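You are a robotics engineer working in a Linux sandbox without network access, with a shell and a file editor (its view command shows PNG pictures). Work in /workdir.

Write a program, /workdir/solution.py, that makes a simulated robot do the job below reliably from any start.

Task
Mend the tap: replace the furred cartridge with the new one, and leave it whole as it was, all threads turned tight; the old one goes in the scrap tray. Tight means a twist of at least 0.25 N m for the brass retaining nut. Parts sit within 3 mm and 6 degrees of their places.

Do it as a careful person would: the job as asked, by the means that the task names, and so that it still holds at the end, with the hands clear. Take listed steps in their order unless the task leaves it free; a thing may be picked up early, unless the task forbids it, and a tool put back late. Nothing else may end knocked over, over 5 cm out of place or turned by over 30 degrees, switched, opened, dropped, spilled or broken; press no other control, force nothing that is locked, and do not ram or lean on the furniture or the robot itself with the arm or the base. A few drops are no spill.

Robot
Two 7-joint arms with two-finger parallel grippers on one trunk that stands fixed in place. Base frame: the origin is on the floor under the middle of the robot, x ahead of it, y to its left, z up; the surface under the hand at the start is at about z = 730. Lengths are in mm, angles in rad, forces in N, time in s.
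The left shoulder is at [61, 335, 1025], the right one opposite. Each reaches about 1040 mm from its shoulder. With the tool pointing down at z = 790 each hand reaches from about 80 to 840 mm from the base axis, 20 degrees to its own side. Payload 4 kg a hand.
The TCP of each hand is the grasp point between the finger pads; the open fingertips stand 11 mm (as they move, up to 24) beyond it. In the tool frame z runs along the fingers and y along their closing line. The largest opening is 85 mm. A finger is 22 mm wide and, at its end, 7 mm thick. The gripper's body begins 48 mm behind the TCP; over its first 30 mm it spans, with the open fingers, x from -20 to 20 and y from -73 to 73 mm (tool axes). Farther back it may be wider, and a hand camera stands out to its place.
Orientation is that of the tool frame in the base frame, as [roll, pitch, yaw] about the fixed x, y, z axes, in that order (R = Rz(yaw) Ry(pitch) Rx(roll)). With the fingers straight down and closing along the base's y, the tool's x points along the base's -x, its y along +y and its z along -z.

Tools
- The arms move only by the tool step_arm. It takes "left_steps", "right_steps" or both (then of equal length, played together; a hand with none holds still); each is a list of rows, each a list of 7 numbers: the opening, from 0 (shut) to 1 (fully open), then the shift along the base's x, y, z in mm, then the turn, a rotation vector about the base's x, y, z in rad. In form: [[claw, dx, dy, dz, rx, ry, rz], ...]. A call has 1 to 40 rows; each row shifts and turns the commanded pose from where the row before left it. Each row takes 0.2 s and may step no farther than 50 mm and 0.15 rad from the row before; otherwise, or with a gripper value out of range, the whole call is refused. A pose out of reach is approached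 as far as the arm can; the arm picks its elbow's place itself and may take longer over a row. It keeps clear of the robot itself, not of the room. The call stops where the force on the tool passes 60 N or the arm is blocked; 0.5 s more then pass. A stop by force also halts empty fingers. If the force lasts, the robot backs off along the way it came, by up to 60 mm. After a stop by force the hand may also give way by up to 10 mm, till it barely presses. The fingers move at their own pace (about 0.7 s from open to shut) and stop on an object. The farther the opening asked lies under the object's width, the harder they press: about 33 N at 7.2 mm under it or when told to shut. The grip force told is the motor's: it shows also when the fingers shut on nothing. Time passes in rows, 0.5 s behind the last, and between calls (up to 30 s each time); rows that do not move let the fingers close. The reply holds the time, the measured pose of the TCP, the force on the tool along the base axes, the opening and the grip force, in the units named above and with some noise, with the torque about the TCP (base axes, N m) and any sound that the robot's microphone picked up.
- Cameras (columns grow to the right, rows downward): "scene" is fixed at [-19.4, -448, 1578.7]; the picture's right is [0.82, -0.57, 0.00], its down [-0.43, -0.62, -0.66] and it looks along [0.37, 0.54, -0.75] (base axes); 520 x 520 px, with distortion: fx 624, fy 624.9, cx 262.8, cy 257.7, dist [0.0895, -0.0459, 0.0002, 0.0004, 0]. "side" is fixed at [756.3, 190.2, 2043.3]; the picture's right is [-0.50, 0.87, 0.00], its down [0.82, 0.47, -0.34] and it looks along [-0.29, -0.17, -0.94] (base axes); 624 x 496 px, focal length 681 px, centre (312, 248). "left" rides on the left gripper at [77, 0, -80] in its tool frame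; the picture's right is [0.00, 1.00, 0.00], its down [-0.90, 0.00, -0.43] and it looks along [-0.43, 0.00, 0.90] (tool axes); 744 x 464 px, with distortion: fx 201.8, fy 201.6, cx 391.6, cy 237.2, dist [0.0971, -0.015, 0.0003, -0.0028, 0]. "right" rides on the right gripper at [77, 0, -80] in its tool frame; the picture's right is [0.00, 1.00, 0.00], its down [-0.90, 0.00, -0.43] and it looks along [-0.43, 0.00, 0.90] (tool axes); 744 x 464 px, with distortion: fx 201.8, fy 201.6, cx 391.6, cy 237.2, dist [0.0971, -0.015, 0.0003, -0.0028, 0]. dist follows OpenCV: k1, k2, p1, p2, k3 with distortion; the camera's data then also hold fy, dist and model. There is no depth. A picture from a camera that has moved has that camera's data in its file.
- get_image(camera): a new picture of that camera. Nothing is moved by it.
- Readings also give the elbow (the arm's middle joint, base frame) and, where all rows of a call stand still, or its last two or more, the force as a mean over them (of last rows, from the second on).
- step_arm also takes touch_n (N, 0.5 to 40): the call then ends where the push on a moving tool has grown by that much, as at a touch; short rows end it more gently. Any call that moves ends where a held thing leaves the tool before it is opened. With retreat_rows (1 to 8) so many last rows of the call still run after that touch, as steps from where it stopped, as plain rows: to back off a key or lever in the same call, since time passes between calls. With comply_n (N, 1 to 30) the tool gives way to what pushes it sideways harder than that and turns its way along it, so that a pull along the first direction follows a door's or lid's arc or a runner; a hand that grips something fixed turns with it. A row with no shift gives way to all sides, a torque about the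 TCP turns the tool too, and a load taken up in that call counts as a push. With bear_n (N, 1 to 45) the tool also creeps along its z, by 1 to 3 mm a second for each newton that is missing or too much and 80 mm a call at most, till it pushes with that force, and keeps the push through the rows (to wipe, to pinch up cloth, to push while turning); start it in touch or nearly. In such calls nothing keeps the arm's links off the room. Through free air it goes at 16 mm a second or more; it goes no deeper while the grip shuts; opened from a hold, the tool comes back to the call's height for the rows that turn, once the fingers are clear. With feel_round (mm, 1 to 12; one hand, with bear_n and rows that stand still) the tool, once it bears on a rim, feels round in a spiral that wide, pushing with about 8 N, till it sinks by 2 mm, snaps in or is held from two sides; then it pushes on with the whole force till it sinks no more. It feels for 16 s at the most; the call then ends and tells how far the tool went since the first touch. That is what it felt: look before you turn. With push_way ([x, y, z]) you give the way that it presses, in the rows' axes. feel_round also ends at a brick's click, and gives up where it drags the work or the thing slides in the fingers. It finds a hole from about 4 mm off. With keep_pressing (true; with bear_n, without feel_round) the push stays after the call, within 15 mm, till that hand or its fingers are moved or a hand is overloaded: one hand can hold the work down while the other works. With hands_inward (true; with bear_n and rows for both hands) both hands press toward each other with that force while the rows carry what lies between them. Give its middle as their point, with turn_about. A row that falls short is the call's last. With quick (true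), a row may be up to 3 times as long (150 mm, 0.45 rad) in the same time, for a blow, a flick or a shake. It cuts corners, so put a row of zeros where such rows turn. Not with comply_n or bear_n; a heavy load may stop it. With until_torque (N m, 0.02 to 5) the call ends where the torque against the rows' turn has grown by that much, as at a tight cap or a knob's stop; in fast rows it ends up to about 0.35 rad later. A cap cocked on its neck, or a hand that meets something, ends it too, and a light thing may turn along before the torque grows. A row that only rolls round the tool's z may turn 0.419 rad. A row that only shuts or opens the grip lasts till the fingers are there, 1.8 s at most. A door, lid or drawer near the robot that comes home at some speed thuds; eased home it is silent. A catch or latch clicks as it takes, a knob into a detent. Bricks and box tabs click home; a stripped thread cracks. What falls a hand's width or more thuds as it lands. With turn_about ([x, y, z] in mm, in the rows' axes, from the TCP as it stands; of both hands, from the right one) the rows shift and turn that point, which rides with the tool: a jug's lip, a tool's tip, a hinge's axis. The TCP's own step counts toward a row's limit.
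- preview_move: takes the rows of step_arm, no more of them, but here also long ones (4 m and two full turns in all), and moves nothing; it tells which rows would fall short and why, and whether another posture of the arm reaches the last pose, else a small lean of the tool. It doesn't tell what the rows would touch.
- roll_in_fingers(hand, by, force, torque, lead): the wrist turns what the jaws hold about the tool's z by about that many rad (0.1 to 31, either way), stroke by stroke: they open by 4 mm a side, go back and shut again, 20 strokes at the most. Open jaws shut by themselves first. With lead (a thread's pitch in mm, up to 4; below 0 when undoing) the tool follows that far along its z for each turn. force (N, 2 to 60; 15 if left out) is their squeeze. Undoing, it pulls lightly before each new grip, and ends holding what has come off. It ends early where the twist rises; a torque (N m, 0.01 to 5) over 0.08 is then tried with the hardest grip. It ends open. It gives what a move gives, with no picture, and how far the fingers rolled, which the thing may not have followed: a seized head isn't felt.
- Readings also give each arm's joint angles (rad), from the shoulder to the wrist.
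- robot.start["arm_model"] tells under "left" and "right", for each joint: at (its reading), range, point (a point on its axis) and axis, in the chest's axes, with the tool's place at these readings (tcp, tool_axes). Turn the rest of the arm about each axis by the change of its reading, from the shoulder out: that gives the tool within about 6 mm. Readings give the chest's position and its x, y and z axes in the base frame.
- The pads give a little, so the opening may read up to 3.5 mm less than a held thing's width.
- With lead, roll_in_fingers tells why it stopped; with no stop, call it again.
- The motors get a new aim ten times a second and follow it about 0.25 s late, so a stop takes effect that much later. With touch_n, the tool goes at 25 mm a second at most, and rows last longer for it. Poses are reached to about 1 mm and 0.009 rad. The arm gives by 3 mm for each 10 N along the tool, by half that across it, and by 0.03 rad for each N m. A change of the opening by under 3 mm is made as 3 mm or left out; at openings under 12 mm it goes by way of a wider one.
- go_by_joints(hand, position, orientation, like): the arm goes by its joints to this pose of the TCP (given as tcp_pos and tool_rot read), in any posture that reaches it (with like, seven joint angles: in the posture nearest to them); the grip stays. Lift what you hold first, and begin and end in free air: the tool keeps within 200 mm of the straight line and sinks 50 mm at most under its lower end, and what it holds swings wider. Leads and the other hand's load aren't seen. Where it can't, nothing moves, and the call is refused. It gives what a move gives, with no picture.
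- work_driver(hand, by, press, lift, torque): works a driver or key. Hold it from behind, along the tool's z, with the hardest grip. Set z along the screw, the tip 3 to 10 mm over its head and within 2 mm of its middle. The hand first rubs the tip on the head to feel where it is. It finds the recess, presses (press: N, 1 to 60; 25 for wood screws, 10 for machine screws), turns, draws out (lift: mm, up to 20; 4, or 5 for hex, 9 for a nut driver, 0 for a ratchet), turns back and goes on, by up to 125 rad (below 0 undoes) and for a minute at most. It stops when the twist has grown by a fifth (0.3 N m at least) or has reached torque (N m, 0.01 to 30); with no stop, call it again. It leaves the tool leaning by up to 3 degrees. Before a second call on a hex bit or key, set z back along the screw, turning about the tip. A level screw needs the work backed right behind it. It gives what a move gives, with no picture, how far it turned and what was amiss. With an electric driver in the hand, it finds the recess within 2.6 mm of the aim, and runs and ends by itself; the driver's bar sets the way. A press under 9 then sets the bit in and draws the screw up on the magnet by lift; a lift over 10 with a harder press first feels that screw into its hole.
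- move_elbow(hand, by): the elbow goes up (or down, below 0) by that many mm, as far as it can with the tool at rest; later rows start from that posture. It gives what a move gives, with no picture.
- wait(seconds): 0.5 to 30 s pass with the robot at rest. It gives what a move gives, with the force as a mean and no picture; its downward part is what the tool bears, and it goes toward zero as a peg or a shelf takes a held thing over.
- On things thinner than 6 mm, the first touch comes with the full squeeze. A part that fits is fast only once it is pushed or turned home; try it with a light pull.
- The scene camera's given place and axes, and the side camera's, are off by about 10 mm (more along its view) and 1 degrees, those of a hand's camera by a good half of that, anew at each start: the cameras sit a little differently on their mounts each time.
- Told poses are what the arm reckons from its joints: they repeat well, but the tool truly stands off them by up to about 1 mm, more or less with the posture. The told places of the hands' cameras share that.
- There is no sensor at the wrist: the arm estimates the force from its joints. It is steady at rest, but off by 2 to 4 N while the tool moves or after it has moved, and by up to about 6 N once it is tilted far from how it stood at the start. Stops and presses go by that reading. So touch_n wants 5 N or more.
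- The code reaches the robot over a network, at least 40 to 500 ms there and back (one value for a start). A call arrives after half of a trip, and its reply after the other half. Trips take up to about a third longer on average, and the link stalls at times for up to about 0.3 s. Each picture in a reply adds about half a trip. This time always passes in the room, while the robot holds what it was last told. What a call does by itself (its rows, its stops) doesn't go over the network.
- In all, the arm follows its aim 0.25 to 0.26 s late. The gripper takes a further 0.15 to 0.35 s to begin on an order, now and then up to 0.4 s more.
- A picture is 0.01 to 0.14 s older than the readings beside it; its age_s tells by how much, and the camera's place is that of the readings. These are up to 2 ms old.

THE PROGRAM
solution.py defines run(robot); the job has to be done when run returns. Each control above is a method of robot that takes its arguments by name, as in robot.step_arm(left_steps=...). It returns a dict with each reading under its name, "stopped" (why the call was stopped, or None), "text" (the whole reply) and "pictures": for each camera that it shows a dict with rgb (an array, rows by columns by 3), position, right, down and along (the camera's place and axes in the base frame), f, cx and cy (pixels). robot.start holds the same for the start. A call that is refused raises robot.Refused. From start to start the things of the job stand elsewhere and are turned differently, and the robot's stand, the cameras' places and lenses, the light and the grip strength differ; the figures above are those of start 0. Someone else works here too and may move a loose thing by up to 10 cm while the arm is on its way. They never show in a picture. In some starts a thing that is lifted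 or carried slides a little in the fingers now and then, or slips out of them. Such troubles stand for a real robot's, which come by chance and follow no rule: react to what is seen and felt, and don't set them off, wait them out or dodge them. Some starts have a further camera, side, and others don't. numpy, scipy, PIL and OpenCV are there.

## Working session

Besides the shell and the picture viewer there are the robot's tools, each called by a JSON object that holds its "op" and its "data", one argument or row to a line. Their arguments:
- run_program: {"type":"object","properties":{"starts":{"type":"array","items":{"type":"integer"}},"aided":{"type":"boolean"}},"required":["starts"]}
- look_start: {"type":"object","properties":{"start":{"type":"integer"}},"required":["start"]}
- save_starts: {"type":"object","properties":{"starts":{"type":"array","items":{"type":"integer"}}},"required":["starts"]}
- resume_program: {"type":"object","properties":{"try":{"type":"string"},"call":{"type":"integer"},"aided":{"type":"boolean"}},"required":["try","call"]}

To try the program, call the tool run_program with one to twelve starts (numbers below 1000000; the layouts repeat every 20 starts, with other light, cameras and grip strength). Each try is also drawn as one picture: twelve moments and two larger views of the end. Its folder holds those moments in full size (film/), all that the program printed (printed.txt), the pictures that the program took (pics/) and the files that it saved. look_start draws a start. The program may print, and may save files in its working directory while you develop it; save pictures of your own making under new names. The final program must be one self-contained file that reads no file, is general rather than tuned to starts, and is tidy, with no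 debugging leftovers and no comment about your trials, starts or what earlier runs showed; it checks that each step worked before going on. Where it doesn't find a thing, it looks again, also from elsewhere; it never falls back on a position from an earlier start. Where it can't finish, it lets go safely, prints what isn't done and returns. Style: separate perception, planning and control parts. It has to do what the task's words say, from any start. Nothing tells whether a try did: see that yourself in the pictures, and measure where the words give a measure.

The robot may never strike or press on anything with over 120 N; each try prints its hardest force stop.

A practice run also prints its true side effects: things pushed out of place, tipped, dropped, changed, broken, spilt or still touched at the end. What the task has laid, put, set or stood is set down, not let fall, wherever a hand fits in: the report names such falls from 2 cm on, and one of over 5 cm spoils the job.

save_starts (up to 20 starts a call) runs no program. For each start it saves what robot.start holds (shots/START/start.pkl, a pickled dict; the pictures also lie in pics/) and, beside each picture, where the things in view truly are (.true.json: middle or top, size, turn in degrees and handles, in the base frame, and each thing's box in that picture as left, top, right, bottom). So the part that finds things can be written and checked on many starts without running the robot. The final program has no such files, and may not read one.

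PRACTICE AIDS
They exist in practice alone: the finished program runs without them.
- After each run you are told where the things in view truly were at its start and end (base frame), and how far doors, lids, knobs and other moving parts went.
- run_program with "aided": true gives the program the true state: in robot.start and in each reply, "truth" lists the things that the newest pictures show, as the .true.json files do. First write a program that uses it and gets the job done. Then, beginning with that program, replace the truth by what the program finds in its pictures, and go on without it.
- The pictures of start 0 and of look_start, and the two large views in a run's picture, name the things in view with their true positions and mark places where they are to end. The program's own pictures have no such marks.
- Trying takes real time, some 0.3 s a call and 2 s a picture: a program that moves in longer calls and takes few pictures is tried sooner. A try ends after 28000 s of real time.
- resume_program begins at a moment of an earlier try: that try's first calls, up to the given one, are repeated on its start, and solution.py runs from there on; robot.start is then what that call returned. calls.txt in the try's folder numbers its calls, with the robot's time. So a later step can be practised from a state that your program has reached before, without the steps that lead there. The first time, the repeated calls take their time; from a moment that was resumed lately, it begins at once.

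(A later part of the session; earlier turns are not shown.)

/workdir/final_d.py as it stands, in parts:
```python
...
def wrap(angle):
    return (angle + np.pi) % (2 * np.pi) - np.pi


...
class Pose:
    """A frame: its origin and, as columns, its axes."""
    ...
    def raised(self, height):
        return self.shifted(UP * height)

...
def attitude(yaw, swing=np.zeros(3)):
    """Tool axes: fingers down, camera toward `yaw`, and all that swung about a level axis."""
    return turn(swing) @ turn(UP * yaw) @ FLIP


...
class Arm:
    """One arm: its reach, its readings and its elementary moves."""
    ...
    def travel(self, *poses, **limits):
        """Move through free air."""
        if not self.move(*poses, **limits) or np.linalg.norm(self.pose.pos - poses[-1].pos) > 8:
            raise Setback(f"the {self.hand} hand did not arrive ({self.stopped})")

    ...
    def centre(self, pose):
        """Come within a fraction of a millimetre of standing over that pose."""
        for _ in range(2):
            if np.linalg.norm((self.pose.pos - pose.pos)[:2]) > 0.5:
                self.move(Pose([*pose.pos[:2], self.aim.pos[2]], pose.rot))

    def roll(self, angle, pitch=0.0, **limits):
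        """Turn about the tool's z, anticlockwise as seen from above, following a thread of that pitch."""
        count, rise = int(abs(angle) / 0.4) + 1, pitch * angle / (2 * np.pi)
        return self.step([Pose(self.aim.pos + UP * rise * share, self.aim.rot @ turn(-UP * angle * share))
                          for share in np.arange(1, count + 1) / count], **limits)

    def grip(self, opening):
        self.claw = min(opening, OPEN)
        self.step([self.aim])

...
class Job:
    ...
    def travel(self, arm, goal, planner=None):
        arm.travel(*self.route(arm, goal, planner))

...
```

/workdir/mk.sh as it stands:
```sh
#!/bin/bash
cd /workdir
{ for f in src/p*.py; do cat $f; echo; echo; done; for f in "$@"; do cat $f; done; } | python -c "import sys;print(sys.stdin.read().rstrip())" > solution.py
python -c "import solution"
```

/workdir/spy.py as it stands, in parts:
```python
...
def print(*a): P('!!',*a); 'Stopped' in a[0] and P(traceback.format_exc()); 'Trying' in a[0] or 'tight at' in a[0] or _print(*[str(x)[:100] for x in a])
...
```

{"op": "run_program", "data": {
  "starts": [2316,2317,2318,2319,2320,2321,2322,2323,2324,2325,2326,2327]
}}

```text
start 2316: the program ran to its end; ended at 766 s after 469 calls; force stops 0; side effects: none; picture: runs/062_start2316/film.png
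truly, at the start (base frame, mm): new cartridge middle [309.0, 185.0, 747.0], turned 67.0 degrees; chrome dome cover middle [431.0, -70.0, 845.0], turned -90.0 degrees; chrome tap lever middle [400.0, -70.0, 881.0], turned -90.0 degrees; scrap tray top [390.0, -321.0, 734.0], turned -110.0 degrees; spares board middle [422.0, 165.0, 734.0], turned -111.0 degrees; scrap tray middle [390.0, -321.0, 744.0], turned -110.0 degrees; mixer tap leaflet middle [696.0, -198.0, 863.0], turned -79.0 degrees; mixer tap body middle [415.0, -70.0, 783.0], turned -90.0 degrees
truly, at the end (base frame, mm): new cartridge middle [431.0, -70.0, 841.0], turned 40.0 degrees; chrome dome cover middle [431.0, -70.0, 845.0], turned -91.0 degrees; chrome tap lever middle [399.0, -71.0, 881.0], turned -90.0 degrees; furred cartridge middle [391.0, -321.0, 773.0], turned -84.0 degrees; scrap tray top [390.0, -321.0, 734.0], turned -110.0 degrees; scrap tray middle [390.0, -321.0, 744.0], turned -110.0 degrees; mixer tap leaflet middle [696.0, -198.0, 863.0], turned -79.0 degrees; spares board middle [422.0, 165.0, 734.0], turned -111.0 degrees; mixer tap body middle [415.0, -71.0, 783.0], turned -89.0 degrees
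The nut is tight at 0.53 N m.
The tap is mended.

start 2317: the program ran to its end; ended at 818 s after 458 calls; force stops 0; side effects: none; picture: runs/062_start2317/film.png
truly, at the start (base frame, mm): new cartridge middle [560.0, 363.0, 777.0], turned 6.0 degrees; chrome dome cover middle [581.0, 80.0, 845.0], turned -90.0 degrees; chrome tap lever middle [550.0, 80.0, 881.0], turned -90.0 degrees; scrap tray top [485.0, -227.0, 734.0], turned -114.0 degrees; scrap tray middle [485.0, -227.0, 744.0], turned -114.0 degrees; spares board middle [592.0, 386.0, 734.0], turned -67.0 degrees; mixer tap body middle [565.0, 80.0, 783.0], turned -90.0 degrees
truly, at the end (base frame, mm): new cartridge middle [582.0, 80.0, 841.0], turned 9.0 degrees; red limiter ring middle [581.0, 80.0, 855.0], turned -109.0 degrees; chrome dome cover middle [581.0, 80.0, 845.0], turned -97.0 degrees; chrome tap lever middle [550.0, 81.0, 881.0], turned -91.0 degrees; furred cartridge middle [485.0, -227.0, 773.0], turned -90.0 degrees; scrap tray top [485.0, -227.0, 734.0], turned -114.0 degrees; scrap tray middle [485.0, -227.0, 744.0], turned -114.0 degrees; spares board middle [592.0, 386.0, 734.0], turned -67.0 degrees; mixer tap body middle [565.0, 81.0, 783.0], turned -91.0 degrees
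The nut is tight at 1.05 N m.
Trying again: the right hand did not arrive (stopped in row 9 (right hand): the held thing left the tool; the commanded pose is now the measured one)
The tap is mended.

start 2318: the program ran to its end; ended at 783 s after 441 calls; force stops 0; side effects: none; picture: runs/062_start2318/film.png
truly, at the start (base frame, mm): new cartridge middle [628.0, 307.0, 769.0], turned -9.0 degrees; chrome dome cover middle [581.0, -20.0, 845.0], turned -90.0 degrees; chrome tap lever middle [550.0, -20.0, 881.0], turned -90.0 degrees; scrap tray top [490.0, -342.0, 734.0], turned -83.0 degrees; scrap tray middle [490.0, -342.0, 744.0], turned -83.0 degrees; spares board middle [478.0, 224.0, 734.0], turned -76.0 degrees; mixer tap body middle [565.0, -20.0, 783.0], turned -90.0 degrees
truly, at the end (base frame, mm): new cartridge middle [581.0, -20.0, 841.0], turned -9.0 degrees; chrome dome cover middle [581.0, -20.0, 845.0], turned -90.0 degrees; chrome tap lever middle [549.0, -20.0, 881.0], turned -90.0 degrees; furred cartridge middle [490.0, -341.0, 773.0], turned -90.0 degrees; scrap tray top [490.0, -342.0, 734.0], turned -83.0 degrees; scrap tray middle [490.0, -342.0, 744.0], turned -83.0 degrees; spares board middle [478.0, 224.0, 734.0], turned -76.0 degrees
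The nut is tight at 0.67 N m.
The tap is mended.

start 2319: the program ran to its end; ended at 852 s after 443 calls; force stops 0; side effects: none; picture: runs/062_start2319/film.png
truly, at the start (base frame, mm): new cartridge middle [455.0, 315.0, 777.0], turned -128.0 degrees; chrome dome cover middle [481.0, -20.0, 845.0], turned -90.0 degrees; chrome tap lever middle [450.0, -20.0, 881.0], turned -90.0 degrees; scrap tray top [464.0, -338.0, 734.0], turned -87.0 degrees; scrap tray middle [464.0, -338.0, 744.0], turned -87.0 degrees; mixer tap body middle [465.0, -20.0, 783.0], turned -90.0 degrees; spares board middle [486.0, 294.0, 734.0], turned -109.0 degrees; mixer tap leaflet middle [737.0, -1.0, 863.0], turned -94.0 degrees
truly, at the end (base frame, mm): new cartridge middle [482.0, -20.0, 841.0], turned -128.0 degrees; chrome dome cover middle [481.0, -20.0, 845.0], turned -90.0 degrees; chrome tap lever middle [450.0, -20.0, 881.0], turned -90.0 degrees; furred cartridge middle [463.0, -339.0, 773.0], turned -89.0 degrees; scrap tray top [464.0, -338.0, 734.0], turned -87.0 degrees; scrap tray middle [464.0, -338.0, 744.0], turned -87.0 degrees; spares board middle [486.0, 294.0, 734.0], turned -109.0 degrees
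Trying again: the pressure ring is not in the fingers as it was
The nut is tight at 0.68 N m.
The tap is mended.

start 2320: the program ran to its end; ended at 943 s after 522 calls; force stops 0; side effects: none; picture: runs/062_start2320/film.png
truly, at the start (base frame, mm): new cartridge middle [309.0, 232.0, 747.0], turned 56.0 degrees; chrome dome cover middle [431.0, -20.0, 845.0], turned -90.0 degrees; chrome tap lever middle [400.0, -20.0, 881.0], turned -90.0 degrees; scrap tray top [407.0, -274.0, 734.0], turned -119.0 degrees; spares board middle [427.0, 207.0, 734.0], turned -126.0 degrees; mixer tap body middle [415.0, -20.0, 783.0], turned -90.0 degrees; mixer tap leaflet middle [694.0, 91.0, 863.0], turned -95.0 degrees; scrap tray middle [407.0, -274.0, 744.0], turned -119.0 degrees
truly, at the end (base frame, mm): new cartridge middle [431.0, -20.0, 841.0], turned 169.0 degrees; chrome dome cover middle [431.0, -20.0, 845.0], turned -83.0 degrees; chrome tap lever middle [399.0, -20.0, 881.0], turned -90.0 degrees; furred cartridge middle [409.0, -271.0, 773.0], turned -89.0 degrees; scrap tray top [407.0, -274.0, 734.0], turned -119.0 degrees; scrap tray middle [407.0, -274.0, 744.0], turned -119.0 degrees; spares board middle [427.0, 207.0, 734.0], turned -126.0 degrees; mixer tap leaflet middle [694.0, 91.0, 863.0], turned -95.0 degrees
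Trying again: the right hand did not arrive (stopped in row 6 (right hand): the held thing left the tool; the commanded pose is now the measured one)
Trying again: the right hand did not arrive (stopped in row 6 (right hand): the held thing left the tool; the commanded pose is now the measured one)
The nut is tight at 0.63 N m.
The tap is mended.

start 2321: the program ran to its end; ended at 894 s after 464 calls; force stops 0; side effects: none; picture: runs/062_start2321/film.png
truly, at the start (base frame, mm): new cartridge middle [552.0, 159.0, 769.0], turned -35.0 degrees; chrome dome cover middle [581.0, -70.0, 845.0], turned -90.0 degrees; chrome tap lever middle [550.0, -70.0, 881.0], turned -90.0 degrees; scrap tray top [530.0, -333.0, 734.0], turned -127.0 degrees; spares board middle [592.0, 263.0, 734.0], turned -128.0 degrees; mixer tap body middle [565.0, -70.0, 783.0], turned -90.0 degrees; scrap tray middle [530.0, -333.0, 744.0], turned -127.0 degrees
truly, at the end (base frame, mm): new cartridge middle [582.0, -70.0, 841.0], turned -35.0 degrees; chrome dome cover middle [581.0, -70.0, 845.0], turned -85.0 degrees; chrome tap lever middle [550.0, -70.0, 881.0], turned -91.0 degrees; furred cartridge middle [530.0, -334.0, 773.0], turned -86.0 degrees; scrap tray top [530.0, -333.0, 734.0], turned -127.0 degrees; scrap tray middle [530.0, -333.0, 744.0], turned -127.0 degrees; spares board middle [592.0, 263.0, 734.0], turned -128.0 degrees; mixer tap body middle [565.0, -70.0, 783.0], turned -90.0 degrees
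The nut is tight at 0.50 N m.
Trying again: the left hand did not arrive (stopped in row 6 (left hand): the held thing left the tool; the commanded pose is now the measured one)
The tap is mended.

start 2322: the program ran to its end; ended at 686 s after 428 calls; force stops 0; side effects: none; picture: runs/062_start2322/film.png
truly, at the start (base frame, mm): new cartridge middle [367.0, 184.0, 769.0], turned 95.0 degrees; chrome dome cover middle [531.0, -70.0, 845.0], turned -90.0 degrees; chrome tap lever middle [500.0, -70.0, 881.0], turned -90.0 degrees; scrap tray top [505.0, -385.0, 734.0], turned -85.0 degrees; spares board middle [499.0, 164.0, 734.0], turned -71.0 degrees; mixer tap body middle [515.0, -70.0, 783.0], turned -90.0 degrees; scrap tray middle [505.0, -385.0, 744.0], turned -85.0 degrees
truly, at the end (base frame, mm): new cartridge middle [531.0, -69.0, 841.0], turned 95.0 degrees; black pressure ring middle [531.0, -70.0, 843.0], turned -82.0 degrees; red limiter ring middle [530.0, -69.0, 855.0], turned -90.0 degrees; brass retaining nut middle [530.0, -69.0, 838.0], turned -125.0 degrees; chrome dome cover middle [530.0, -69.0, 845.0], turned -89.0 degrees; chrome tap lever middle [499.0, -69.0, 881.0], turned -90.0 degrees; furred cartridge middle [505.0, -384.0, 773.0], turned -89.0 degrees; scrap tray top [505.0, -385.0, 734.0], turned -85.0 degrees; scrap tray middle [505.0, -385.0, 744.0], turned -85.0 degrees; spares board middle [499.0, 164.0, 734.0], turned -71.0 degrees; mixer tap body middle [514.0, -69.0, 783.0], turned -89.0 degrees
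The nut is tight at 0.56 N m.
The tap is mended.

start 2323: the program ran to its end; ended at 821 s after 479 calls; force stops 0; side effects: none; picture: runs/062_start2323/film.png
truly, at the start (base frame, mm): new cartridge middle [484.0, 341.0, 747.0], turned -38.0 degrees; chrome dome cover middle [581.0, -20.0, 845.0], turned -90.0 degrees; chrome tap lever middle [550.0, -20.0, 881.0], turned -90.0 degrees; scrap tray top [484.0, -320.0, 734.0], turned -116.0 degrees; scrap tray middle [484.0, -320.0, 744.0], turned -116.0 degrees; spares board middle [435.0, 235.0, 734.0], turned -128.0 degrees; mixer tap body middle [565.0, -20.0, 783.0], turned -90.0 degrees
truly, at the end (base frame, mm): new cartridge middle [581.0, -19.0, 841.0], turned 175.0 degrees; chrome dome cover middle [581.0, -19.0, 845.0], turned -61.0 degrees; chrome tap lever middle [549.0, -20.0, 881.0], turned -89.0 degrees; furred cartridge middle [485.0, -320.0, 773.0], turned -89.0 degrees; scrap tray top [484.0, -320.0, 734.0], turned -116.0 degrees; scrap tray middle [484.0, -320.0, 744.0], turned -116.0 degrees; spares board middle [435.0, 235.0, 734.0], turned -128.0 degrees
The nut is tight at 0.74 N m.
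The tap is mended.

start 2324: the program ran to its end; ended at 750 s after 443 calls; force stops 0; side effects: none; picture: runs/062_start2324/film.png
truly, at the start (base frame, mm): new cartridge middle [465.0, 299.0, 769.0], turned 154.0 degrees; chrome dome cover middle [631.0, -70.0, 845.0], turned -90.0 degrees; chrome tap lever middle [600.0, -70.0, 881.0], turned -90.0 degrees; scrap tray top [513.0, -376.0, 734.0], turned -56.0 degrees; scrap tray middle [513.0, -376.0, 744.0], turned -56.0 degrees; spares board middle [543.0, 158.0, 734.0], turned -80.0 degrees; mixer tap body middle [615.0, -70.0, 783.0], turned -90.0 degrees
truly, at the end (base frame, mm): new cartridge middle [632.0, -70.0, 841.0], turned 151.0 degrees; black pressure ring middle [632.0, -70.0, 843.0], turned -90.0 degrees; red limiter ring middle [631.0, -69.0, 855.0], turned -90.0 degrees; chrome dome cover middle [631.0, -70.0, 845.0], turned -89.0 degrees; chrome tap lever middle [600.0, -69.0, 881.0], turned -91.0 degrees; furred cartridge middle [514.0, -376.0, 773.0], turned -89.0 degrees; scrap tray top [513.0, -376.0, 734.0], turned -56.0 degrees; scrap tray middle [513.0, -376.0, 744.0], turned -56.0 degrees; spares board middle [543.0, 158.0, 734.0], turned -80.0 degrees; mixer tap body middle [615.0, -70.0, 783.0], turned -90.0 degrees
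The nut is tight at 0.36 N m.
The tap is mended.

start 2325: the program ran to its end; ended at 751 s after 478 calls; force stops 0; side effects: none; picture: runs/062_start2325/film.png
truly, at the start (base frame, mm): new cartridge middle [537.0, 193.0, 747.0], turned 104.0 degrees; chrome dome cover middle [531.0, -70.0, 845.0], turned -90.0 degrees; chrome tap lever middle [500.0, -70.0, 881.0], turned -90.0 degrees; scrap tray top [531.0, -312.0, 734.0], turned -123.0 degrees; scrap tray middle [531.0, -312.0, 744.0], turned -123.0 degrees; mixer tap body middle [515.0, -70.0, 783.0], turned -90.0 degrees; spares board middle [424.0, 217.0, 734.0], turned -78.0 degrees
truly, at the end (base frame, mm): new cartridge middle [531.0, -69.0, 841.0], turned 108.0 degrees; chrome dome cover middle [530.0, -69.0, 845.0], turned -91.0 degrees; chrome tap lever middle [499.0, -70.0, 881.0], turned -90.0 degrees; furred cartridge middle [531.0, -312.0, 773.0], turned -89.0 degrees; scrap tray top [531.0, -312.0, 734.0], turned -123.0 degrees; scrap tray middle [531.0, -312.0, 744.0], turned -123.0 degrees; spares board middle [424.0, 217.0, 734.0], turned -78.0 degrees; mixer tap body middle [514.0, -69.0, 783.0], turned -90.0 degrees
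The nut is tight at 0.82 N m.
The tap is mended.

start 2326: the program ran to its end; ended at 687 s after 420 calls; force stops 0; side effects: none; picture: runs/062_start2326/film.png
truly, at the start (base frame, mm): new cartridge middle [419.0, 389.0, 769.0], turned -72.0 degrees; chrome dome cover middle [431.0, -20.0, 845.0], turned -90.0 degrees; chrome tap lever middle [400.0, -20.0, 881.0], turned -90.0 degrees; scrap tray top [303.0, -336.0, 734.0], turned -86.0 degrees; spares board middle [401.0, 287.0, 734.0], turned -105.0 degrees; mixer tap body middle [415.0, -20.0, 783.0], turned -90.0 degrees; scrap tray middle [303.0, -336.0, 744.0], turned -86.0 degrees; mixer tap leaflet middle [719.0, -121.0, 863.0], turned -82.0 degrees
truly, at the end (base frame, mm): new cartridge middle [432.0, -20.0, 841.0], turned -71.0 degrees; chrome dome cover middle [431.0, -20.0, 845.0], turned -99.0 degrees; chrome tap lever middle [400.0, -20.0, 881.0], turned -89.0 degrees; furred cartridge middle [306.0, -337.0, 773.0], turned 150.0 degrees; scrap tray top [303.0, -336.0, 734.0], turned -86.0 degrees; spares board middle [401.0, 287.0, 734.0], turned -105.0 degrees; scrap tray middle [303.0, -336.0, 744.0], turned -86.0 degrees; mixer tap leaflet middle [719.0, -121.0, 863.0], turned -82.0 degrees
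The nut is tight at 0.56 N m.
The tap is mended.

start 2327: the program ran to its end; ended at 771 s after 432 calls; force stops 0; side effects: none; picture: runs/062_start2327/film.png
truly, at the start (base frame, mm): new cartridge middle [374.0, 402.0, 777.0], turned -66.0 degrees; chrome dome cover middle [481.0, 80.0, 845.0], turned -90.0 degrees; chrome tap lever middle [450.0, 80.0, 881.0], turned -90.0 degrees; scrap tray top [388.0, -233.0, 734.0], turned -97.0 degrees; spares board middle [405.0, 396.0, 734.0], turned -100.0 degrees; mixer tap body middle [465.0, 80.0, 783.0], turned -90.0 degrees; scrap tray middle [388.0, -233.0, 744.0], turned -97.0 degrees; mixer tap leaflet middle [781.0, 146.0, 863.0], turned -100.0 degrees
truly, at the end (base frame, mm): new cartridge middle [482.0, 80.0, 841.0], turned -68.0 degrees; red limiter ring middle [481.0, 80.0, 855.0], turned -90.0 degrees; chrome dome cover middle [481.0, 80.0, 845.0], turned -61.0 degrees; chrome tap lever middle [450.0, 81.0, 881.0], turned -91.0 degrees; furred cartridge middle [387.0, -232.0, 773.0], turned -91.0 degrees; scrap tray top [388.0, -233.0, 734.0], turned -97.0 degrees; spares board middle [405.0, 396.0, 734.0], turned -100.0 degrees; scrap tray middle [388.0, -233.0, 744.0], turned -97.0 degrees; mixer tap body middle [465.0, 80.0, 783.0], turned -90.0 degrees; mixer tap leaflet middle [781.0, 146.0, 863.0], turned -100.0 degrees
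The nut is tight at 0.57 N m.
The tap is mended.
```

```bash
cd /workdir && python - <<'E'
from PIL import Image, ImageDraw
import glob
ds=sorted(glob.glob('runs/062_start*')); M=Image.new('RGB',(4*480,3*330))
for i,d in enumerate(ds):
    f=sorted(glob.glob(d+'/pics/*.png'))[-2]
    im=Image.open(f).convert('RGB').crop((112,30,672,415)).resize((480,330),Image.LANCZOS); ImageDraw.Draw(im).text((4,4),d[-4:],fill=(255,255,0)); M.paste(im,(i%4*480,i//4*330))
M.save('m062.png')
E
grep -n "go_by_joints\|get_image" runs/062_start2324/calls.txt | sed -n '45,75p' | cut -d: -f2 | tr '\n' ';'
```

```text
230 423.9 s get_image;242 440.1 s get_image;245 445.4 s get_image;251 452.8 s get_image;254 458.3 s get_image;267 475.1 s get_image;270 481.2 s get_image;276 488.4 s get_image;279 495.2 s get_image;332 597.5 s go_by_joints;334 602.5 s get_image;337 607.5 s get_image;343 614.8 s get_image;346 620.1 s get_image;362 639.6 s get_image;365 644.8 s get_image;371 652.3 s get_image;374 657.9 s get_image;399 689.7 s get_image;402 695.0 s get_image;408 702.0 s get_image;411 708.0 s get_image;436 738.8 s get_image;438 743.8 s get_image;443 750.3 s go_by_joints;
```

View /workdir/m062.png

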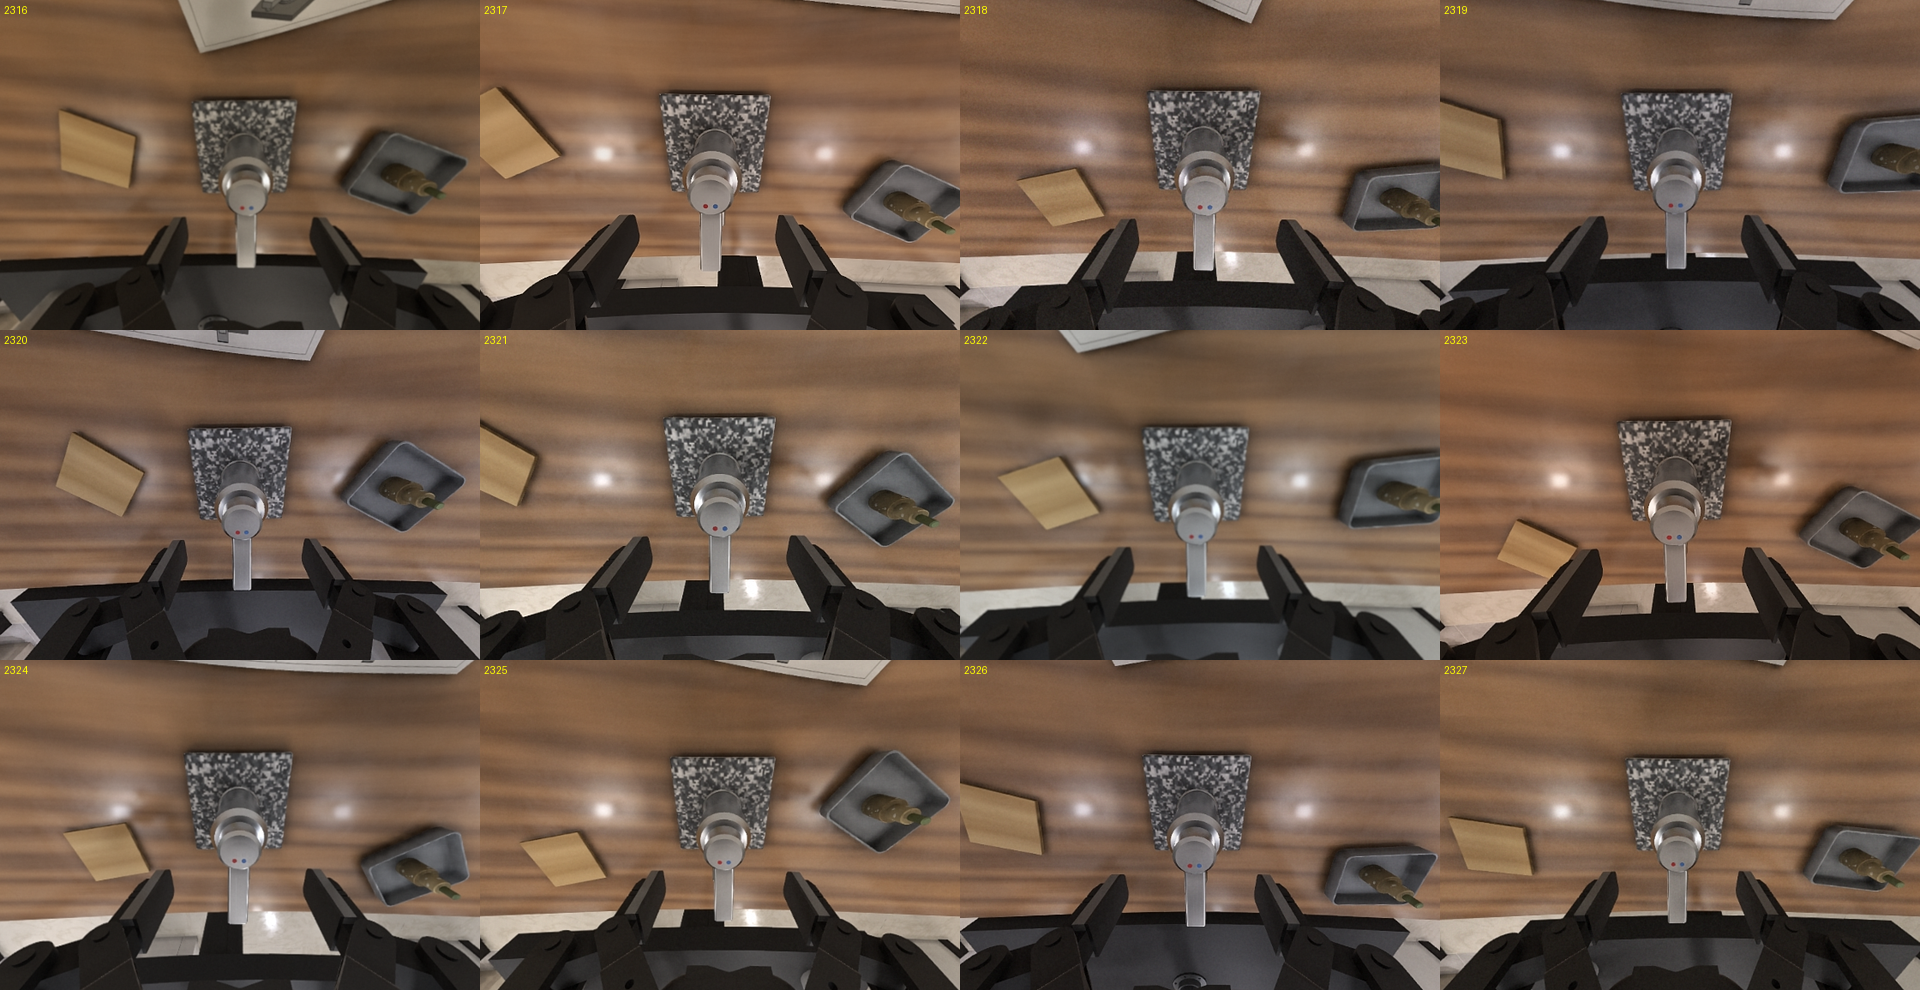

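```bash
cd /workdir && ls runs/062_start2324/pics | grep png | sed -n '50,62p' | tr '\n' ' '; cat > res2.py <<'E'
def run(robot):
    arm = min((Arm(robot, h) for h in ("left", "right")), key=lambda a: a.pose.pos[2])
    over = Pose([*arm.pose.pos[:2], 852], attitude(0))
    arm.claw = 70; arm.travel(over.raised(60)); arm.travel(over, pace=5, touch_n=10); arm.centre(over)
    def mean():
        r = robot.wait(seconds=0.6); return r[arm.hand + "_wrist_torque"][2], r[arm.hand + "_tool_rot"][2]
    free = []
    for _ in range(8):
        arm.roll(0.012); free.append(mean()[0])
    print("free", free)
    arm.grip(0); out = []; y0 = mean()[1]
    for _ in range(45):
        arm.roll(0.012); t, y = mean(); out.append("%.2f@%.3f" % (t, wrap(y - y0)))
    print(" ".join(out))
E
./mk.sh res2.py
```

```text
377_right.png 380_right.png 386_right.png 389_right.png 406_right.png 409_right.png 415_right.png 418_right.png 444_right.png 447_right.png 453_right.png 457_right.png 482_right.png 
```

{"op": "resume_program", "data": {
  "try": "062_start2324",
  "call": 334
}}

```text
start 2324: the program ran to its end; ended at 729 s after 112 calls; force stops 0; side effects: mt nut is still touched; picture: runs/063_start2324/film.png
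truly, at the start (base frame, mm): new cartridge middle [465.0, 299.0, 769.0], turned 154.0 degrees; chrome dome cover middle [631.0, -70.0, 845.0], turned -90.0 degrees; chrome tap lever middle [600.0, -70.0, 881.0], turned -90.0 degrees; scrap tray top [513.0, -376.0, 734.0], turned -56.0 degrees; scrap tray middle [513.0, -376.0, 744.0], turned -56.0 degrees; spares board middle [543.0, 158.0, 734.0], turned -80.0 degrees; mixer tap body middle [615.0, -70.0, 783.0], turned -90.0 degrees
truly, at the end (base frame, mm): new cartridge middle [632.0, -70.0, 841.0], turned 151.0 degrees; red limiter ring middle [665.0, -209.0, 734.0], turned -90.0 degrees; brass retaining nut middle [631.0, -70.0, 839.0], turned -87.0 degrees; chrome dome cover middle [463.0, -133.0, 752.0], turned -90.0 degrees; chrome tap lever middle [607.0, -251.0, 743.0], turned -148.0 degrees; furred cartridge middle [514.0, -376.0, 773.0], turned -89.0 degrees; scrap tray top [513.0, -376.0, 734.0], turned -56.0 degrees; mixer tap body middle [615.0, -70.0, 783.0], turned -90.0 degrees; mixer tap leaflet middle [887.0, -118.0, 863.0], turned -93.0 degrees; spares board middle [543.0, 158.0, 734.0], turned -80.0 degrees; scrap tray middle [513.0, -376.0, 744.0], turned -56.0 degrees
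free [-0.01, 0.02, 0.07, 0.09, 0.05, 0.03, -0.04, 0.01]
-0.40@0.003 -0.33@0.012 -0.35@0.031 -0.26@0.040 -0.30@0.054 -0.18@0.066 -0.34@0.075 -0.10@0.094 -0.11@0.108 -0.02@0.124 -0.17@0.131 -0.07@0.147 -0.01@0.160 -0.15@0.168 0.08@0.185 -0.05@0.193 0.08@0.206 0.15@0.218 0.08@0.230 -0.04@0.239 0.10@0.253 0.06@0.269 0.04@0.277 -0.01@0.293 0.13@0.300 -0.09@0.314 0.11@0.329 0.00@0.336 0.00@0.353 0.01@0.361 0.01@0.373 0.07@0.389 0.02@0.398 -0.06@0.410 0.09@0.425 -0.06@0.435 0.02@0.447 -0.05@0.457 -0.07@0.469 -0.12@0.483 -0.11@0.490 0.07@0.508 0.12@0.523 0.02@0.530 0.03@0.542
```

```bash
cd /workdir && ./mk.sh && md5sum solution.py final_d.py && awk 'length>120' solution.py | wc -l; grep -n "open(\|truth\|pickle\|print(\|import " solution.py; grep -n "#" solution.py | grep -v "# ====" | cut -c1-150; python -m pyflakes solution.py 2>/dev/null
```

```text
f7c03f4a9fae513cea0fef5075a5121a  solution.py
f7c03f4a9fae513cea0fef5075a5121a  final_d.py
0
7:import contextlib
8:import copy
9:import functools
10:import itertools
11:from dataclasses import dataclass, replace
13:import cv2
14:import numpy as np
15:from scipy.spatial.transform import Rotation
1588:                print(f"The nut is tight at {twist:.2f} N m.")
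1691:                print(f"Trying again: {setback}")
1719:        print("The tap is mended.")
1721:        print(f"Stopped: {trouble}. Not done: {', '.join(step[0] for step in steps)}.")
18:# Geometry
98:# Perception: pictures
101:# Brightness, red against green and blue against green (logarithms, the table's wood being 0): mean, spread.
141:        ends = self.eye - 50 * rays / np.linalg.norm(rays, axis=-1, keepdims=True)    # clear of the camera's housing
192:# Perception: solids and bodies
390:# Perception: fitting bodies to pictures
486:# Perception: the things of the job
498:    symmetry: int = 0           # how often a full turn about z shows it the same; 0 for a round thing
499:    tilts: tuple = (UPRIGHT,)   # roll and pitch at which it may come to rest
500:    seat: float = 0.0           # the height of its foot in the whole tap
501:    grips: tuple = ()           # where to take it, standing and lying: height above its foot, width
502:    proud: float = 0.0          # how far it stands above its seat until it is pressed or screwed home
532:LEVER_HANDLE = (-42, 17, 18)    # where to take its handle: along it, height above its foot, width
544:COVERS = (LEVER, DOME, LIMITER, NUT, PRESSURE_RING)     # from the top down
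559:# Perception: the scene
565:LIKELY, SURE = 0.18, 0.25   # the merit that a match needs to be looked into, and to be believed where it is expected
831:        doubt = 0.14 if part in RINGS else 0.08     # a ring's outline tells little of its distance and tilt
837:# Planning
842:LEANS = (0, 0.3, -0.3, 0.66, -0.66, 0.87)      # above 0 the camera is on the upper side
843:PULLING_LEAN = 0.66                             # leaves room for the hand that holds the tap down
844:MEETING = np.array([450.0, 0.0, 1030.0])        # where a part changes hands
1096:# Control: one arm
1249:# Control: the job
1259:    PITCH, STROKE = 1.5, 4.2        # the nut's thread in mm, and the turn of one stroke in rad
1260:    TIGHT = 0.35                    # the twist in N m that the nut has to have borne
1261:    ASIDES = ((0, 0), (0, 0), (-1.5, 0), (1.5, 0), (0, -1.5), (0, 1.5), (-3, 0), (3, 0))    # aims for a part that snags
1267:        self.carrier = self.load = None     # the arm that carries a part, and that part in its tool frame
1268:        self.steadier = None                # the arm that holds the tap down
1269:        self.missing = {}                   # the things that have to be found anew, and where they last were
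1270:        self.pick, self.failures = Pose(), []   # the grip last chosen, and those that came to nothing
1272:    # Getting about
1298:    # Looking
1370:    # Taking
1522:    # Putting down
1639:    # The job as a whole
1720:    except Exception as trouble:    # whatever ends the job, the hands still have to let go
```

{"op": "run_program", "data": {
  "starts": [3428,3429,3430,3431,3432,3433,3434,3435,3436,3440,3443,3445]
}}

```text
start 3428: the program ran to its end; ended at 1040 s after 515 calls; force stops 0; side effects: none; picture: runs/064_start3428/film.png
truly, at the start (base frame, mm): new cartridge middle [576.0, 320.0, 769.0], turned -19.0 degrees; chrome dome cover middle [531.0, 80.0, 845.0], turned -90.0 degrees; chrome tap lever middle [500.0, 80.0, 881.0], turned -90.0 degrees; scrap tray top [465.0, -201.0, 734.0], turned -54.0 degrees; spares board middle [455.0, 322.0, 734.0], turned -63.0 degrees; mixer tap body middle [515.0, 80.0, 783.0], turned -90.0 degrees; scrap tray middle [465.0, -201.0, 744.0], turned -54.0 degrees
truly, at the end (base frame, mm): new cartridge middle [531.0, 80.0, 841.0], turned -20.0 degrees; red limiter ring middle [530.0, 80.0, 855.0], turned -99.0 degrees; chrome dome cover middle [531.0, 81.0, 845.0], turned -92.0 degrees; chrome tap lever middle [499.0, 81.0, 881.0], turned -90.0 degrees; furred cartridge middle [465.0, -201.0, 773.0], turned -85.0 degrees; scrap tray top [465.0, -201.0, 734.0], turned -54.0 degrees; spares board middle [455.0, 322.0, 734.0], turned -63.0 degrees; scrap tray middle [465.0, -201.0, 744.0], turned -54.0 degrees; mixer tap body middle [515.0, 81.0, 783.0], turned -90.0 degrees
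Trying again: the left hand did not arrive (stopped in row 12 (left hand): the held thing left the tool; the commanded pose is now the measured one)
The nut is tight at 0.42 N m.
Trying again: the right hand did not arrive (stopped in row 6 (right hand): the held thing left the tool; the commanded pose is now the measured one)
The tap is mended.

start 3429: the program ran to its end; ended at 684 s after 437 calls; force stops 0; side effects: none; picture: runs/064_start3429/film.png
truly, at the start (base frame, mm): new cartridge middle [373.0, 127.0, 769.0], turned -105.0 degrees; chrome dome cover middle [531.0, -120.0, 845.0], turned -90.0 degrees; chrome tap lever middle [500.0, -120.0, 881.0], turned -90.0 degrees; scrap tray top [549.0, -430.0, 734.0], turned -100.0 degrees; spares board middle [513.0, 153.0, 734.0], turned -68.0 degrees; scrap tray middle [549.0, -430.0, 744.0], turned -100.0 degrees; mixer tap body middle [515.0, -120.0, 783.0], turned -90.0 degrees; mixer tap leaflet middle [778.0, -19.0, 863.0], turned -93.0 degrees
truly, at the end (base frame, mm): new cartridge middle [531.0, -120.0, 841.0], turned -105.0 degrees; red limiter ring middle [530.0, -120.0, 855.0], turned -90.0 degrees; brass retaining nut middle [530.0, -119.0, 838.0], turned -115.0 degrees; chrome dome cover middle [530.0, -119.0, 845.0], turned -121.0 degrees; chrome tap lever middle [499.0, -120.0, 881.0], turned -89.0 degrees; furred cartridge middle [550.0, -430.0, 773.0], turned -90.0 degrees; scrap tray top [549.0, -430.0, 734.0], turned -100.0 degrees; scrap tray middle [549.0, -430.0, 744.0], turned -100.0 degrees; mixer tap body middle [515.0, -120.0, 783.0], turned -90.0 degrees; spares board middle [513.0, 153.0, 734.0], turned -68.0 degrees
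The nut is tight at 0.59 N m.
The tap is mended.

start 3430: the program ran to its end; ended at 725 s after 473 calls; force stops 0; side effects: none; picture: runs/064_start3430/film.png
truly, at the start (base frame, mm): new cartridge middle [417.0, 271.0, 777.0], turned 142.0 degrees; chrome dome cover middle [581.0, -20.0, 845.0], turned -90.0 degrees; chrome tap lever middle [550.0, -20.0, 881.0], turned -90.0 degrees; scrap tray top [609.0, -295.0, 734.0], turned -89.0 degrees; spares board middle [478.0, 246.0, 734.0], turned -69.0 degrees; mixer tap body middle [565.0, -20.0, 783.0], turned -90.0 degrees; scrap tray middle [609.0, -295.0, 744.0], turned -89.0 degrees
truly, at the end (base frame, mm): new cartridge middle [581.0, -20.0, 841.0], turned 142.0 degrees; chrome dome cover middle [581.0, -20.0, 845.0], turned -91.0 degrees; chrome tap lever middle [550.0, -20.0, 881.0], turned -90.0 degrees; furred cartridge middle [610.0, -295.0, 773.0], turned -89.0 degrees; scrap tray top [609.0, -295.0, 734.0], turned -89.0 degrees; spares board middle [478.0, 246.0, 734.0], turned -69.0 degrees; scrap tray middle [609.0, -295.0, 744.0], turned -89.0 degrees
Trying again: the fingers shut to 0.0 mm on the pressure ring
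The nut is tight at 0.62 N m.
The tap is mended.

start 3431: the program ran to its end; ended at 812 s after 447 calls; force stops 0; side effects: none; picture: runs/064_start3431/film.png
truly, at the start (base frame, mm): new cartridge middle [308.0, 319.0, 769.0], turned -158.0 degrees; chrome dome cover middle [481.0, -20.0, 845.0], turned -90.0 degrees; chrome tap lever middle [450.0, -20.0, 881.0], turned -90.0 degrees; scrap tray top [337.0, -271.0, 734.0], turned -76.0 degrees; scrap tray middle [337.0, -271.0, 744.0], turned -76.0 degrees; mixer tap body middle [465.0, -20.0, 783.0], turned -90.0 degrees; spares board middle [509.0, 208.0, 734.0], turned -91.0 degrees; mixer tap leaflet middle [734.0, -117.0, 863.0], turned -83.0 degrees
truly, at the end (base frame, mm): new cartridge middle [482.0, -20.0, 841.0], turned -158.0 degrees; chrome dome cover middle [481.0, -20.0, 845.0], turned -91.0 degrees; chrome tap lever middle [450.0, -20.0, 881.0], turned -90.0 degrees; furred cartridge middle [336.0, -271.0, 773.0], turned -89.0 degrees; scrap tray top [337.0, -271.0, 734.0], turned -76.0 degrees; spares board middle [509.0, 208.0, 734.0], turned -91.0 degrees; scrap tray middle [337.0, -271.0, 744.0], turned -76.0 degrees; mixer tap leaflet middle [734.0, -117.0, 863.0], turned -83.0 degrees
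The nut is tight at 0.49 N m.
The tap is mended.

start 3432: the program ran to its end; ended at 913 s after 433 calls; force stops 0; side effects: none; picture: runs/064_start3432/film.png
truly, at the start (base frame, mm): new cartridge middle [667.0, 298.0, 769.0], turned 144.0 degrees; chrome dome cover middle [631.0, 30.0, 845.0], turned -90.0 degrees; chrome tap lever middle [600.0, 30.0, 881.0], turned -90.0 degrees; scrap tray top [542.0, -301.0, 734.0], turned -91.0 degrees; spares board middle [479.0, 292.0, 734.0], turned -88.0 degrees; scrap tray middle [542.0, -301.0, 744.0], turned -91.0 degrees; mixer tap body middle [615.0, 30.0, 783.0], turned -90.0 degrees
truly, at the end (base frame, mm): new cartridge middle [632.0, 30.0, 841.0], turned 144.0 degrees; chrome dome cover middle [631.0, 30.0, 845.0], turned -61.0 degrees; chrome tap lever middle [600.0, 30.0, 881.0], turned -90.0 degrees; furred cartridge middle [546.0, -302.0, 773.0], turned -91.0 degrees; scrap tray top [542.0, -301.0, 734.0], turned -91.0 degrees; spares board middle [479.0, 292.0, 734.0], turned -88.0 degrees; scrap tray middle [542.0, -301.0, 744.0], turned -91.0 degrees
The nut is tight at 0.72 N m.
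Trying again: the lever is not where it was
The tap is mended.

start 3433: the program ran to its end; ended at 1266 s after 540 calls; force stops 0; side effects: none; picture: runs/064_start3433/film.png
truly, at the start (base frame, mm): new cartridge middle [534.0, 270.0, 769.0], turned 174.0 degrees; chrome dome cover middle [481.0, -120.0, 845.0], turned -90.0 degrees; chrome tap lever middle [450.0, -120.0, 881.0], turned -90.0 degrees; scrap tray top [439.0, -395.0, 734.0], turned -100.0 degrees; scrap tray middle [439.0, -395.0, 744.0], turned -100.0 degrees; mixer tap body middle [465.0, -120.0, 783.0], turned -90.0 degrees; spares board middle [410.0, 215.0, 734.0], turned -57.0 degrees; mixer tap leaflet middle [775.0, -188.0, 863.0], turned -99.0 degrees
truly, at the end (base frame, mm): new cartridge middle [482.0, -120.0, 841.0], turned 173.0 degrees; chrome dome cover middle [481.0, -120.0, 845.0], turned -60.0 degrees; chrome tap lever middle [450.0, -120.0, 881.0], turned -91.0 degrees; furred cartridge middle [440.0, -393.0, 773.0], turned -100.0 degrees; scrap tray top [439.0, -395.0, 734.0], turned -100.0 degrees; scrap tray middle [439.0, -395.0, 744.0], turned -100.0 degrees; spares board middle [410.0, 215.0, 734.0], turned -57.0 degrees; mixer tap body middle [465.0, -120.0, 783.0], turned -90.0 degrees; mixer tap leaflet middle [775.0, -188.0, 863.0], turned -99.0 degrees
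Trying again: the left hand did not arrive (stopped in row 5 (left hand): the held thing left the tool; the commanded pose is now the measured one)
The nut is tight at 0.68 N m.
The tap is mended.

start 3434: the program ran to its end; ended at 697 s after 423 calls; force stops 0; side effects: none; picture: runs/064_start3434/film.png
truly, at the start (base frame, mm): new cartridge middle [381.0, 110.0, 777.0], turned -8.0 degrees; chrome dome cover middle [481.0, -120.0, 845.0], turned -90.0 degrees; chrome tap lever middle [450.0, -120.0, 881.0], turned -90.0 degrees; scrap tray top [501.0, -426.0, 734.0], turned -83.0 degrees; scrap tray middle [501.0, -426.0, 744.0], turned -83.0 degrees; mixer tap body middle [465.0, -120.0, 783.0], turned -90.0 degrees; spares board middle [400.0, 140.0, 734.0], turned -116.0 degrees
truly, at the end (base frame, mm): new cartridge middle [481.0, -120.0, 841.0], turned -9.0 degrees; red limiter ring middle [480.0, -120.0, 855.0], turned -90.0 degrees; chrome dome cover middle [480.0, -120.0, 845.0], turned -59.0 degrees; chrome tap lever middle [449.0, -120.0, 881.0], turned -90.0 degrees; furred cartridge middle [501.0, -425.0, 773.0], turned -89.0 degrees; scrap tray top [501.0, -426.0, 734.0], turned -83.0 degrees; scrap tray middle [501.0, -426.0, 744.0], turned -83.0 degrees; mixer tap body middle [465.0, -120.0, 783.0], turned -90.0 degrees; spares board middle [400.0, 140.0, 734.0], turned -116.0 degrees; mixer tap leaflet middle [763.0, -134.0, 863.0], turned -93.0 degrees
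The nut is tight at 0.65 N m.
The tap is mended.

start 3435: the program ran to its end; ended at 772 s after 454 calls; force stops 0; side effects: none; picture: runs/064_start3435/film.png
truly, at the start (base frame, mm): new cartridge middle [456.0, 155.0, 747.0], turned 159.0 degrees; chrome dome cover middle [531.0, -70.0, 845.0], turned -90.0 degrees; chrome tap lever middle [500.0, -70.0, 881.0], turned -90.0 degrees; scrap tray top [391.0, -339.0, 734.0], turned -77.0 degrees; scrap tray middle [391.0, -339.0, 744.0], turned -77.0 degrees; mixer tap body middle [515.0, -70.0, 783.0], turned -90.0 degrees; spares board middle [468.0, 264.0, 734.0], turned -111.0 degrees
truly, at the end (base frame, mm): new cartridge middle [531.0, -70.0, 841.0], turned -18.0 degrees; chrome dome cover middle [531.0, -70.0, 845.0], turned -89.0 degrees; chrome tap lever middle [500.0, -69.0, 881.0], turned -91.0 degrees; furred cartridge middle [391.0, -340.0, 773.0], turned -89.0 degrees; scrap tray top [391.0, -339.0, 734.0], turned -77.0 degrees; scrap tray middle [391.0, -339.0, 744.0], turned -77.0 degrees; spares board middle [468.0, 264.0, 734.0], turned -111.0 degrees; mixer tap body middle [515.0, -70.0, 783.0], turned -90.0 degrees
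The nut is tight at 0.60 N m.
The tap is mended.

start 3436: the program ran to its end; ended at 779 s after 459 calls; force stops 0; side effects: none; picture: runs/064_start3436/film.png
truly, at the start (base frame, mm): new cartridge middle [309.0, 185.0, 747.0], turned 67.0 degrees; chrome dome cover middle [431.0, -70.0, 845.0], turned -90.0 degrees; chrome tap lever middle [400.0, -70.0, 881.0], turned -90.0 degrees; scrap tray top [390.0, -321.0, 734.0], turned -110.0 degrees; scrap tray middle [390.0, -321.0, 744.0], turned -110.0 degrees; mixer tap leaflet middle [696.0, -198.0, 863.0], turned -79.0 degrees; mixer tap body middle [415.0, -70.0, 783.0], turned -90.0 degrees; spares board middle [422.0, 165.0, 734.0], turned -111.0 degrees
truly, at the end (base frame, mm): new cartridge middle [431.0, -70.0, 841.0], turned 40.0 degrees; chrome dome cover middle [431.0, -70.0, 845.0], turned -91.0 degrees; chrome tap lever middle [400.0, -70.0, 881.0], turned -90.0 degrees; furred cartridge middle [391.0, -319.0, 773.0], turned -90.0 degrees; scrap tray top [390.0, -321.0, 734.0], turned -110.0 degrees; scrap tray middle [390.0, -321.0, 744.0], turned -110.0 degrees; mixer tap leaflet middle [696.0, -198.0, 863.0], turned -79.0 degrees; spares board middle [422.0, 165.0, 734.0], turned -111.0 degrees; mixer tap body middle [415.0, -70.0, 783.0], turned -90.0 degrees
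The nut is tight at 0.89 N m.
The tap is mended.

start 3440: the program ran to its end; ended at 770 s after 461 calls; force stops 0; side effects: none; picture: runs/064_start3440/film.png
truly, at the start (base frame, mm): new cartridge middle [309.0, 232.0, 747.0], turned 56.0 degrees; chrome dome cover middle [431.0, -20.0, 845.0], turned -90.0 degrees; chrome tap lever middle [400.0, -20.0, 881.0], turned -90.0 degrees; scrap tray top [407.0, -274.0, 734.0], turned -119.0 degrees; mixer tap leaflet middle [694.0, 91.0, 863.0], turned -95.0 degrees; spares board middle [427.0, 207.0, 734.0], turned -126.0 degrees; mixer tap body middle [415.0, -20.0, 783.0], turned -90.0 degrees; scrap tray middle [407.0, -274.0, 744.0], turned -119.0 degrees
truly, at the end (base frame, mm): new cartridge middle [431.0, -20.0, 841.0], turned 168.0 degrees; chrome dome cover middle [431.0, -20.0, 845.0], turned -79.0 degrees; chrome tap lever middle [399.0, -20.0, 881.0], turned -90.0 degrees; furred cartridge middle [407.0, -274.0, 773.0], turned -90.0 degrees; scrap tray top [407.0, -274.0, 734.0], turned -119.0 degrees; scrap tray middle [407.0, -274.0, 744.0], turned -119.0 degrees; spares board middle [427.0, 207.0, 734.0], turned -126.0 degrees; mixer tap leaflet middle [694.0, 91.0, 863.0], turned -95.0 degrees
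The nut is tight at 0.56 N m.
The tap is mended.

start 3443: the program ran to its end; ended at 1051 s after 536 calls; force stops 0; side effects: none; picture: runs/064_start3443/film.png
truly, at the start (base frame, mm): new cartridge middle [485.0, 341.0, 747.0], turned -38.0 degrees; chrome dome cover middle [581.0, -20.0, 845.0], turned -90.0 degrees; chrome tap lever middle [550.0, -20.0, 881.0], turned -90.0 degrees; scrap tray top [484.0, -320.0, 734.0], turned -116.0 degrees; spares board middle [435.0, 235.0, 734.0], turned -128.0 degrees; mixer tap body middle [565.0, -20.0, 783.0], turned -90.0 degrees; scrap tray middle [484.0, -320.0, 744.0], turned -116.0 degrees
truly, at the end (base frame, mm): new cartridge middle [581.0, -20.0, 841.0], turned 176.0 degrees; chrome dome cover middle [581.0, -20.0, 845.0], turned -89.0 degrees; chrome tap lever middle [550.0, -20.0, 881.0], turned -90.0 degrees; furred cartridge middle [484.0, -320.0, 773.0], turned -90.0 degrees; scrap tray top [484.0, -320.0, 734.0], turned -116.0 degrees; scrap tray middle [484.0, -320.0, 744.0], turned -116.0 degrees; spares board middle [435.0, 235.0, 734.0], turned -128.0 degrees
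Trying again: the right hand did not arrive (None)
The nut is tight at 0.95 N m.
The tap is mended.

start 3445: the program ran to its end; ended at 850 s after 495 calls; force stops 0; side effects: none; picture: runs/064_start3445/film.png
truly, at the start (base frame, mm): new cartridge middle [537.0, 193.0, 747.0], turned 104.0 degrees; chrome dome cover middle [531.0, -70.0, 845.0], turned -90.0 degrees; chrome tap lever middle [500.0, -70.0, 881.0], turned -90.0 degrees; scrap tray top [531.0, -312.0, 734.0], turned -123.0 degrees; scrap tray middle [531.0, -312.0, 744.0], turned -123.0 degrees; mixer tap body middle [515.0, -70.0, 783.0], turned -90.0 degrees; spares board middle [424.0, 217.0, 734.0], turned -78.0 degrees
truly, at the end (base frame, mm): new cartridge middle [531.0, -70.0, 841.0], turned 108.0 degrees; chrome dome cover middle [530.0, -70.0, 845.0], turned -89.0 degrees; chrome tap lever middle [499.0, -70.0, 881.0], turned -90.0 degrees; furred cartridge middle [532.0, -312.0, 773.0], turned -89.0 degrees; scrap tray top [531.0, -312.0, 734.0], turned -123.0 degrees; scrap tray middle [531.0, -312.0, 744.0], turned -123.0 degrees; spares board middle [424.0, 217.0, 734.0], turned -78.0 degrees; mixer tap body middle [515.0, -70.0, 783.0], turned -89.0 degrees
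Trying again: the fingers shut to 0.0 mm on the pressure ring
The nut is tight at 0.74 N m.
The tap is mended.
```

```bash
cd /workdir && md5sum solution.py runs/064_start3445/solution.py && python - <<'E'
from PIL import Image, ImageDraw
import glob
ds=sorted(glob.glob('runs/064_start*')); M=Image.new('RGB',(4*480,3*330))
for i,d in enumerate(ds):
    f=sorted(glob.glob(d+'/pics/*.png'))[-2]
    im=Image.open(f).convert('RGB').crop((112,30,672,415)).resize((480,330),Image.LANCZOS); ImageDraw.Draw(im).text((4,4),d[-4:],fill=(255,255,0)); M.paste(im,(i%4*480,i//4*330))
M.save('m064.png')
E
grep -H "Trying" runs/06[124]_*/printed.txt | sed 's/runs\///;s/\/printed.txt//' | cut -c1-135
```

```text
f7c03f4a9fae513cea0fef5075a5121a  solution.py
f7c03f4a9fae513cea0fef5075a5121a  runs/064_start3445/solution.py
062_start2317:Trying again: the right hand did not arrive (stopped in row 9 (right hand): the held thing left the tool; the commanded p
062_start2319:Trying again: the pressure ring is not in the fingers as it was
062_start2320:Trying again: the right hand did not arrive (stopped in row 6 (right hand): the held thing left the tool; the commanded p
062_start2320:Trying again: the right hand did not arrive (stopped in row 6 (right hand): the held thing left the tool; the commanded p
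062_start2321:Trying again: the left hand did not arrive (stopped in row 6 (left hand): the held thing left the tool; the commanded pos
064_start3428:Trying again: the left hand did not arrive (stopped in row 12 (left hand): the held thing left the tool; the commanded po
064_start3428:Trying again: the right hand did not arrive (stopped in row 6 (right hand): the held thing left the tool; the commanded p
064_start3430:Trying again: the fingers shut to 0.0 mm on the pressure ring
064_start3432:Trying again: the lever is not where it was
064_start3433:Trying again: the left hand did not arrive (stopped in row 5 (left hand): the held thing left the tool; the commanded pos
064_start3443:Trying again: the right hand did not arrive (None)
064_start3445:Trying again: the fingers shut to 0.0 mm on the pressure ring
```

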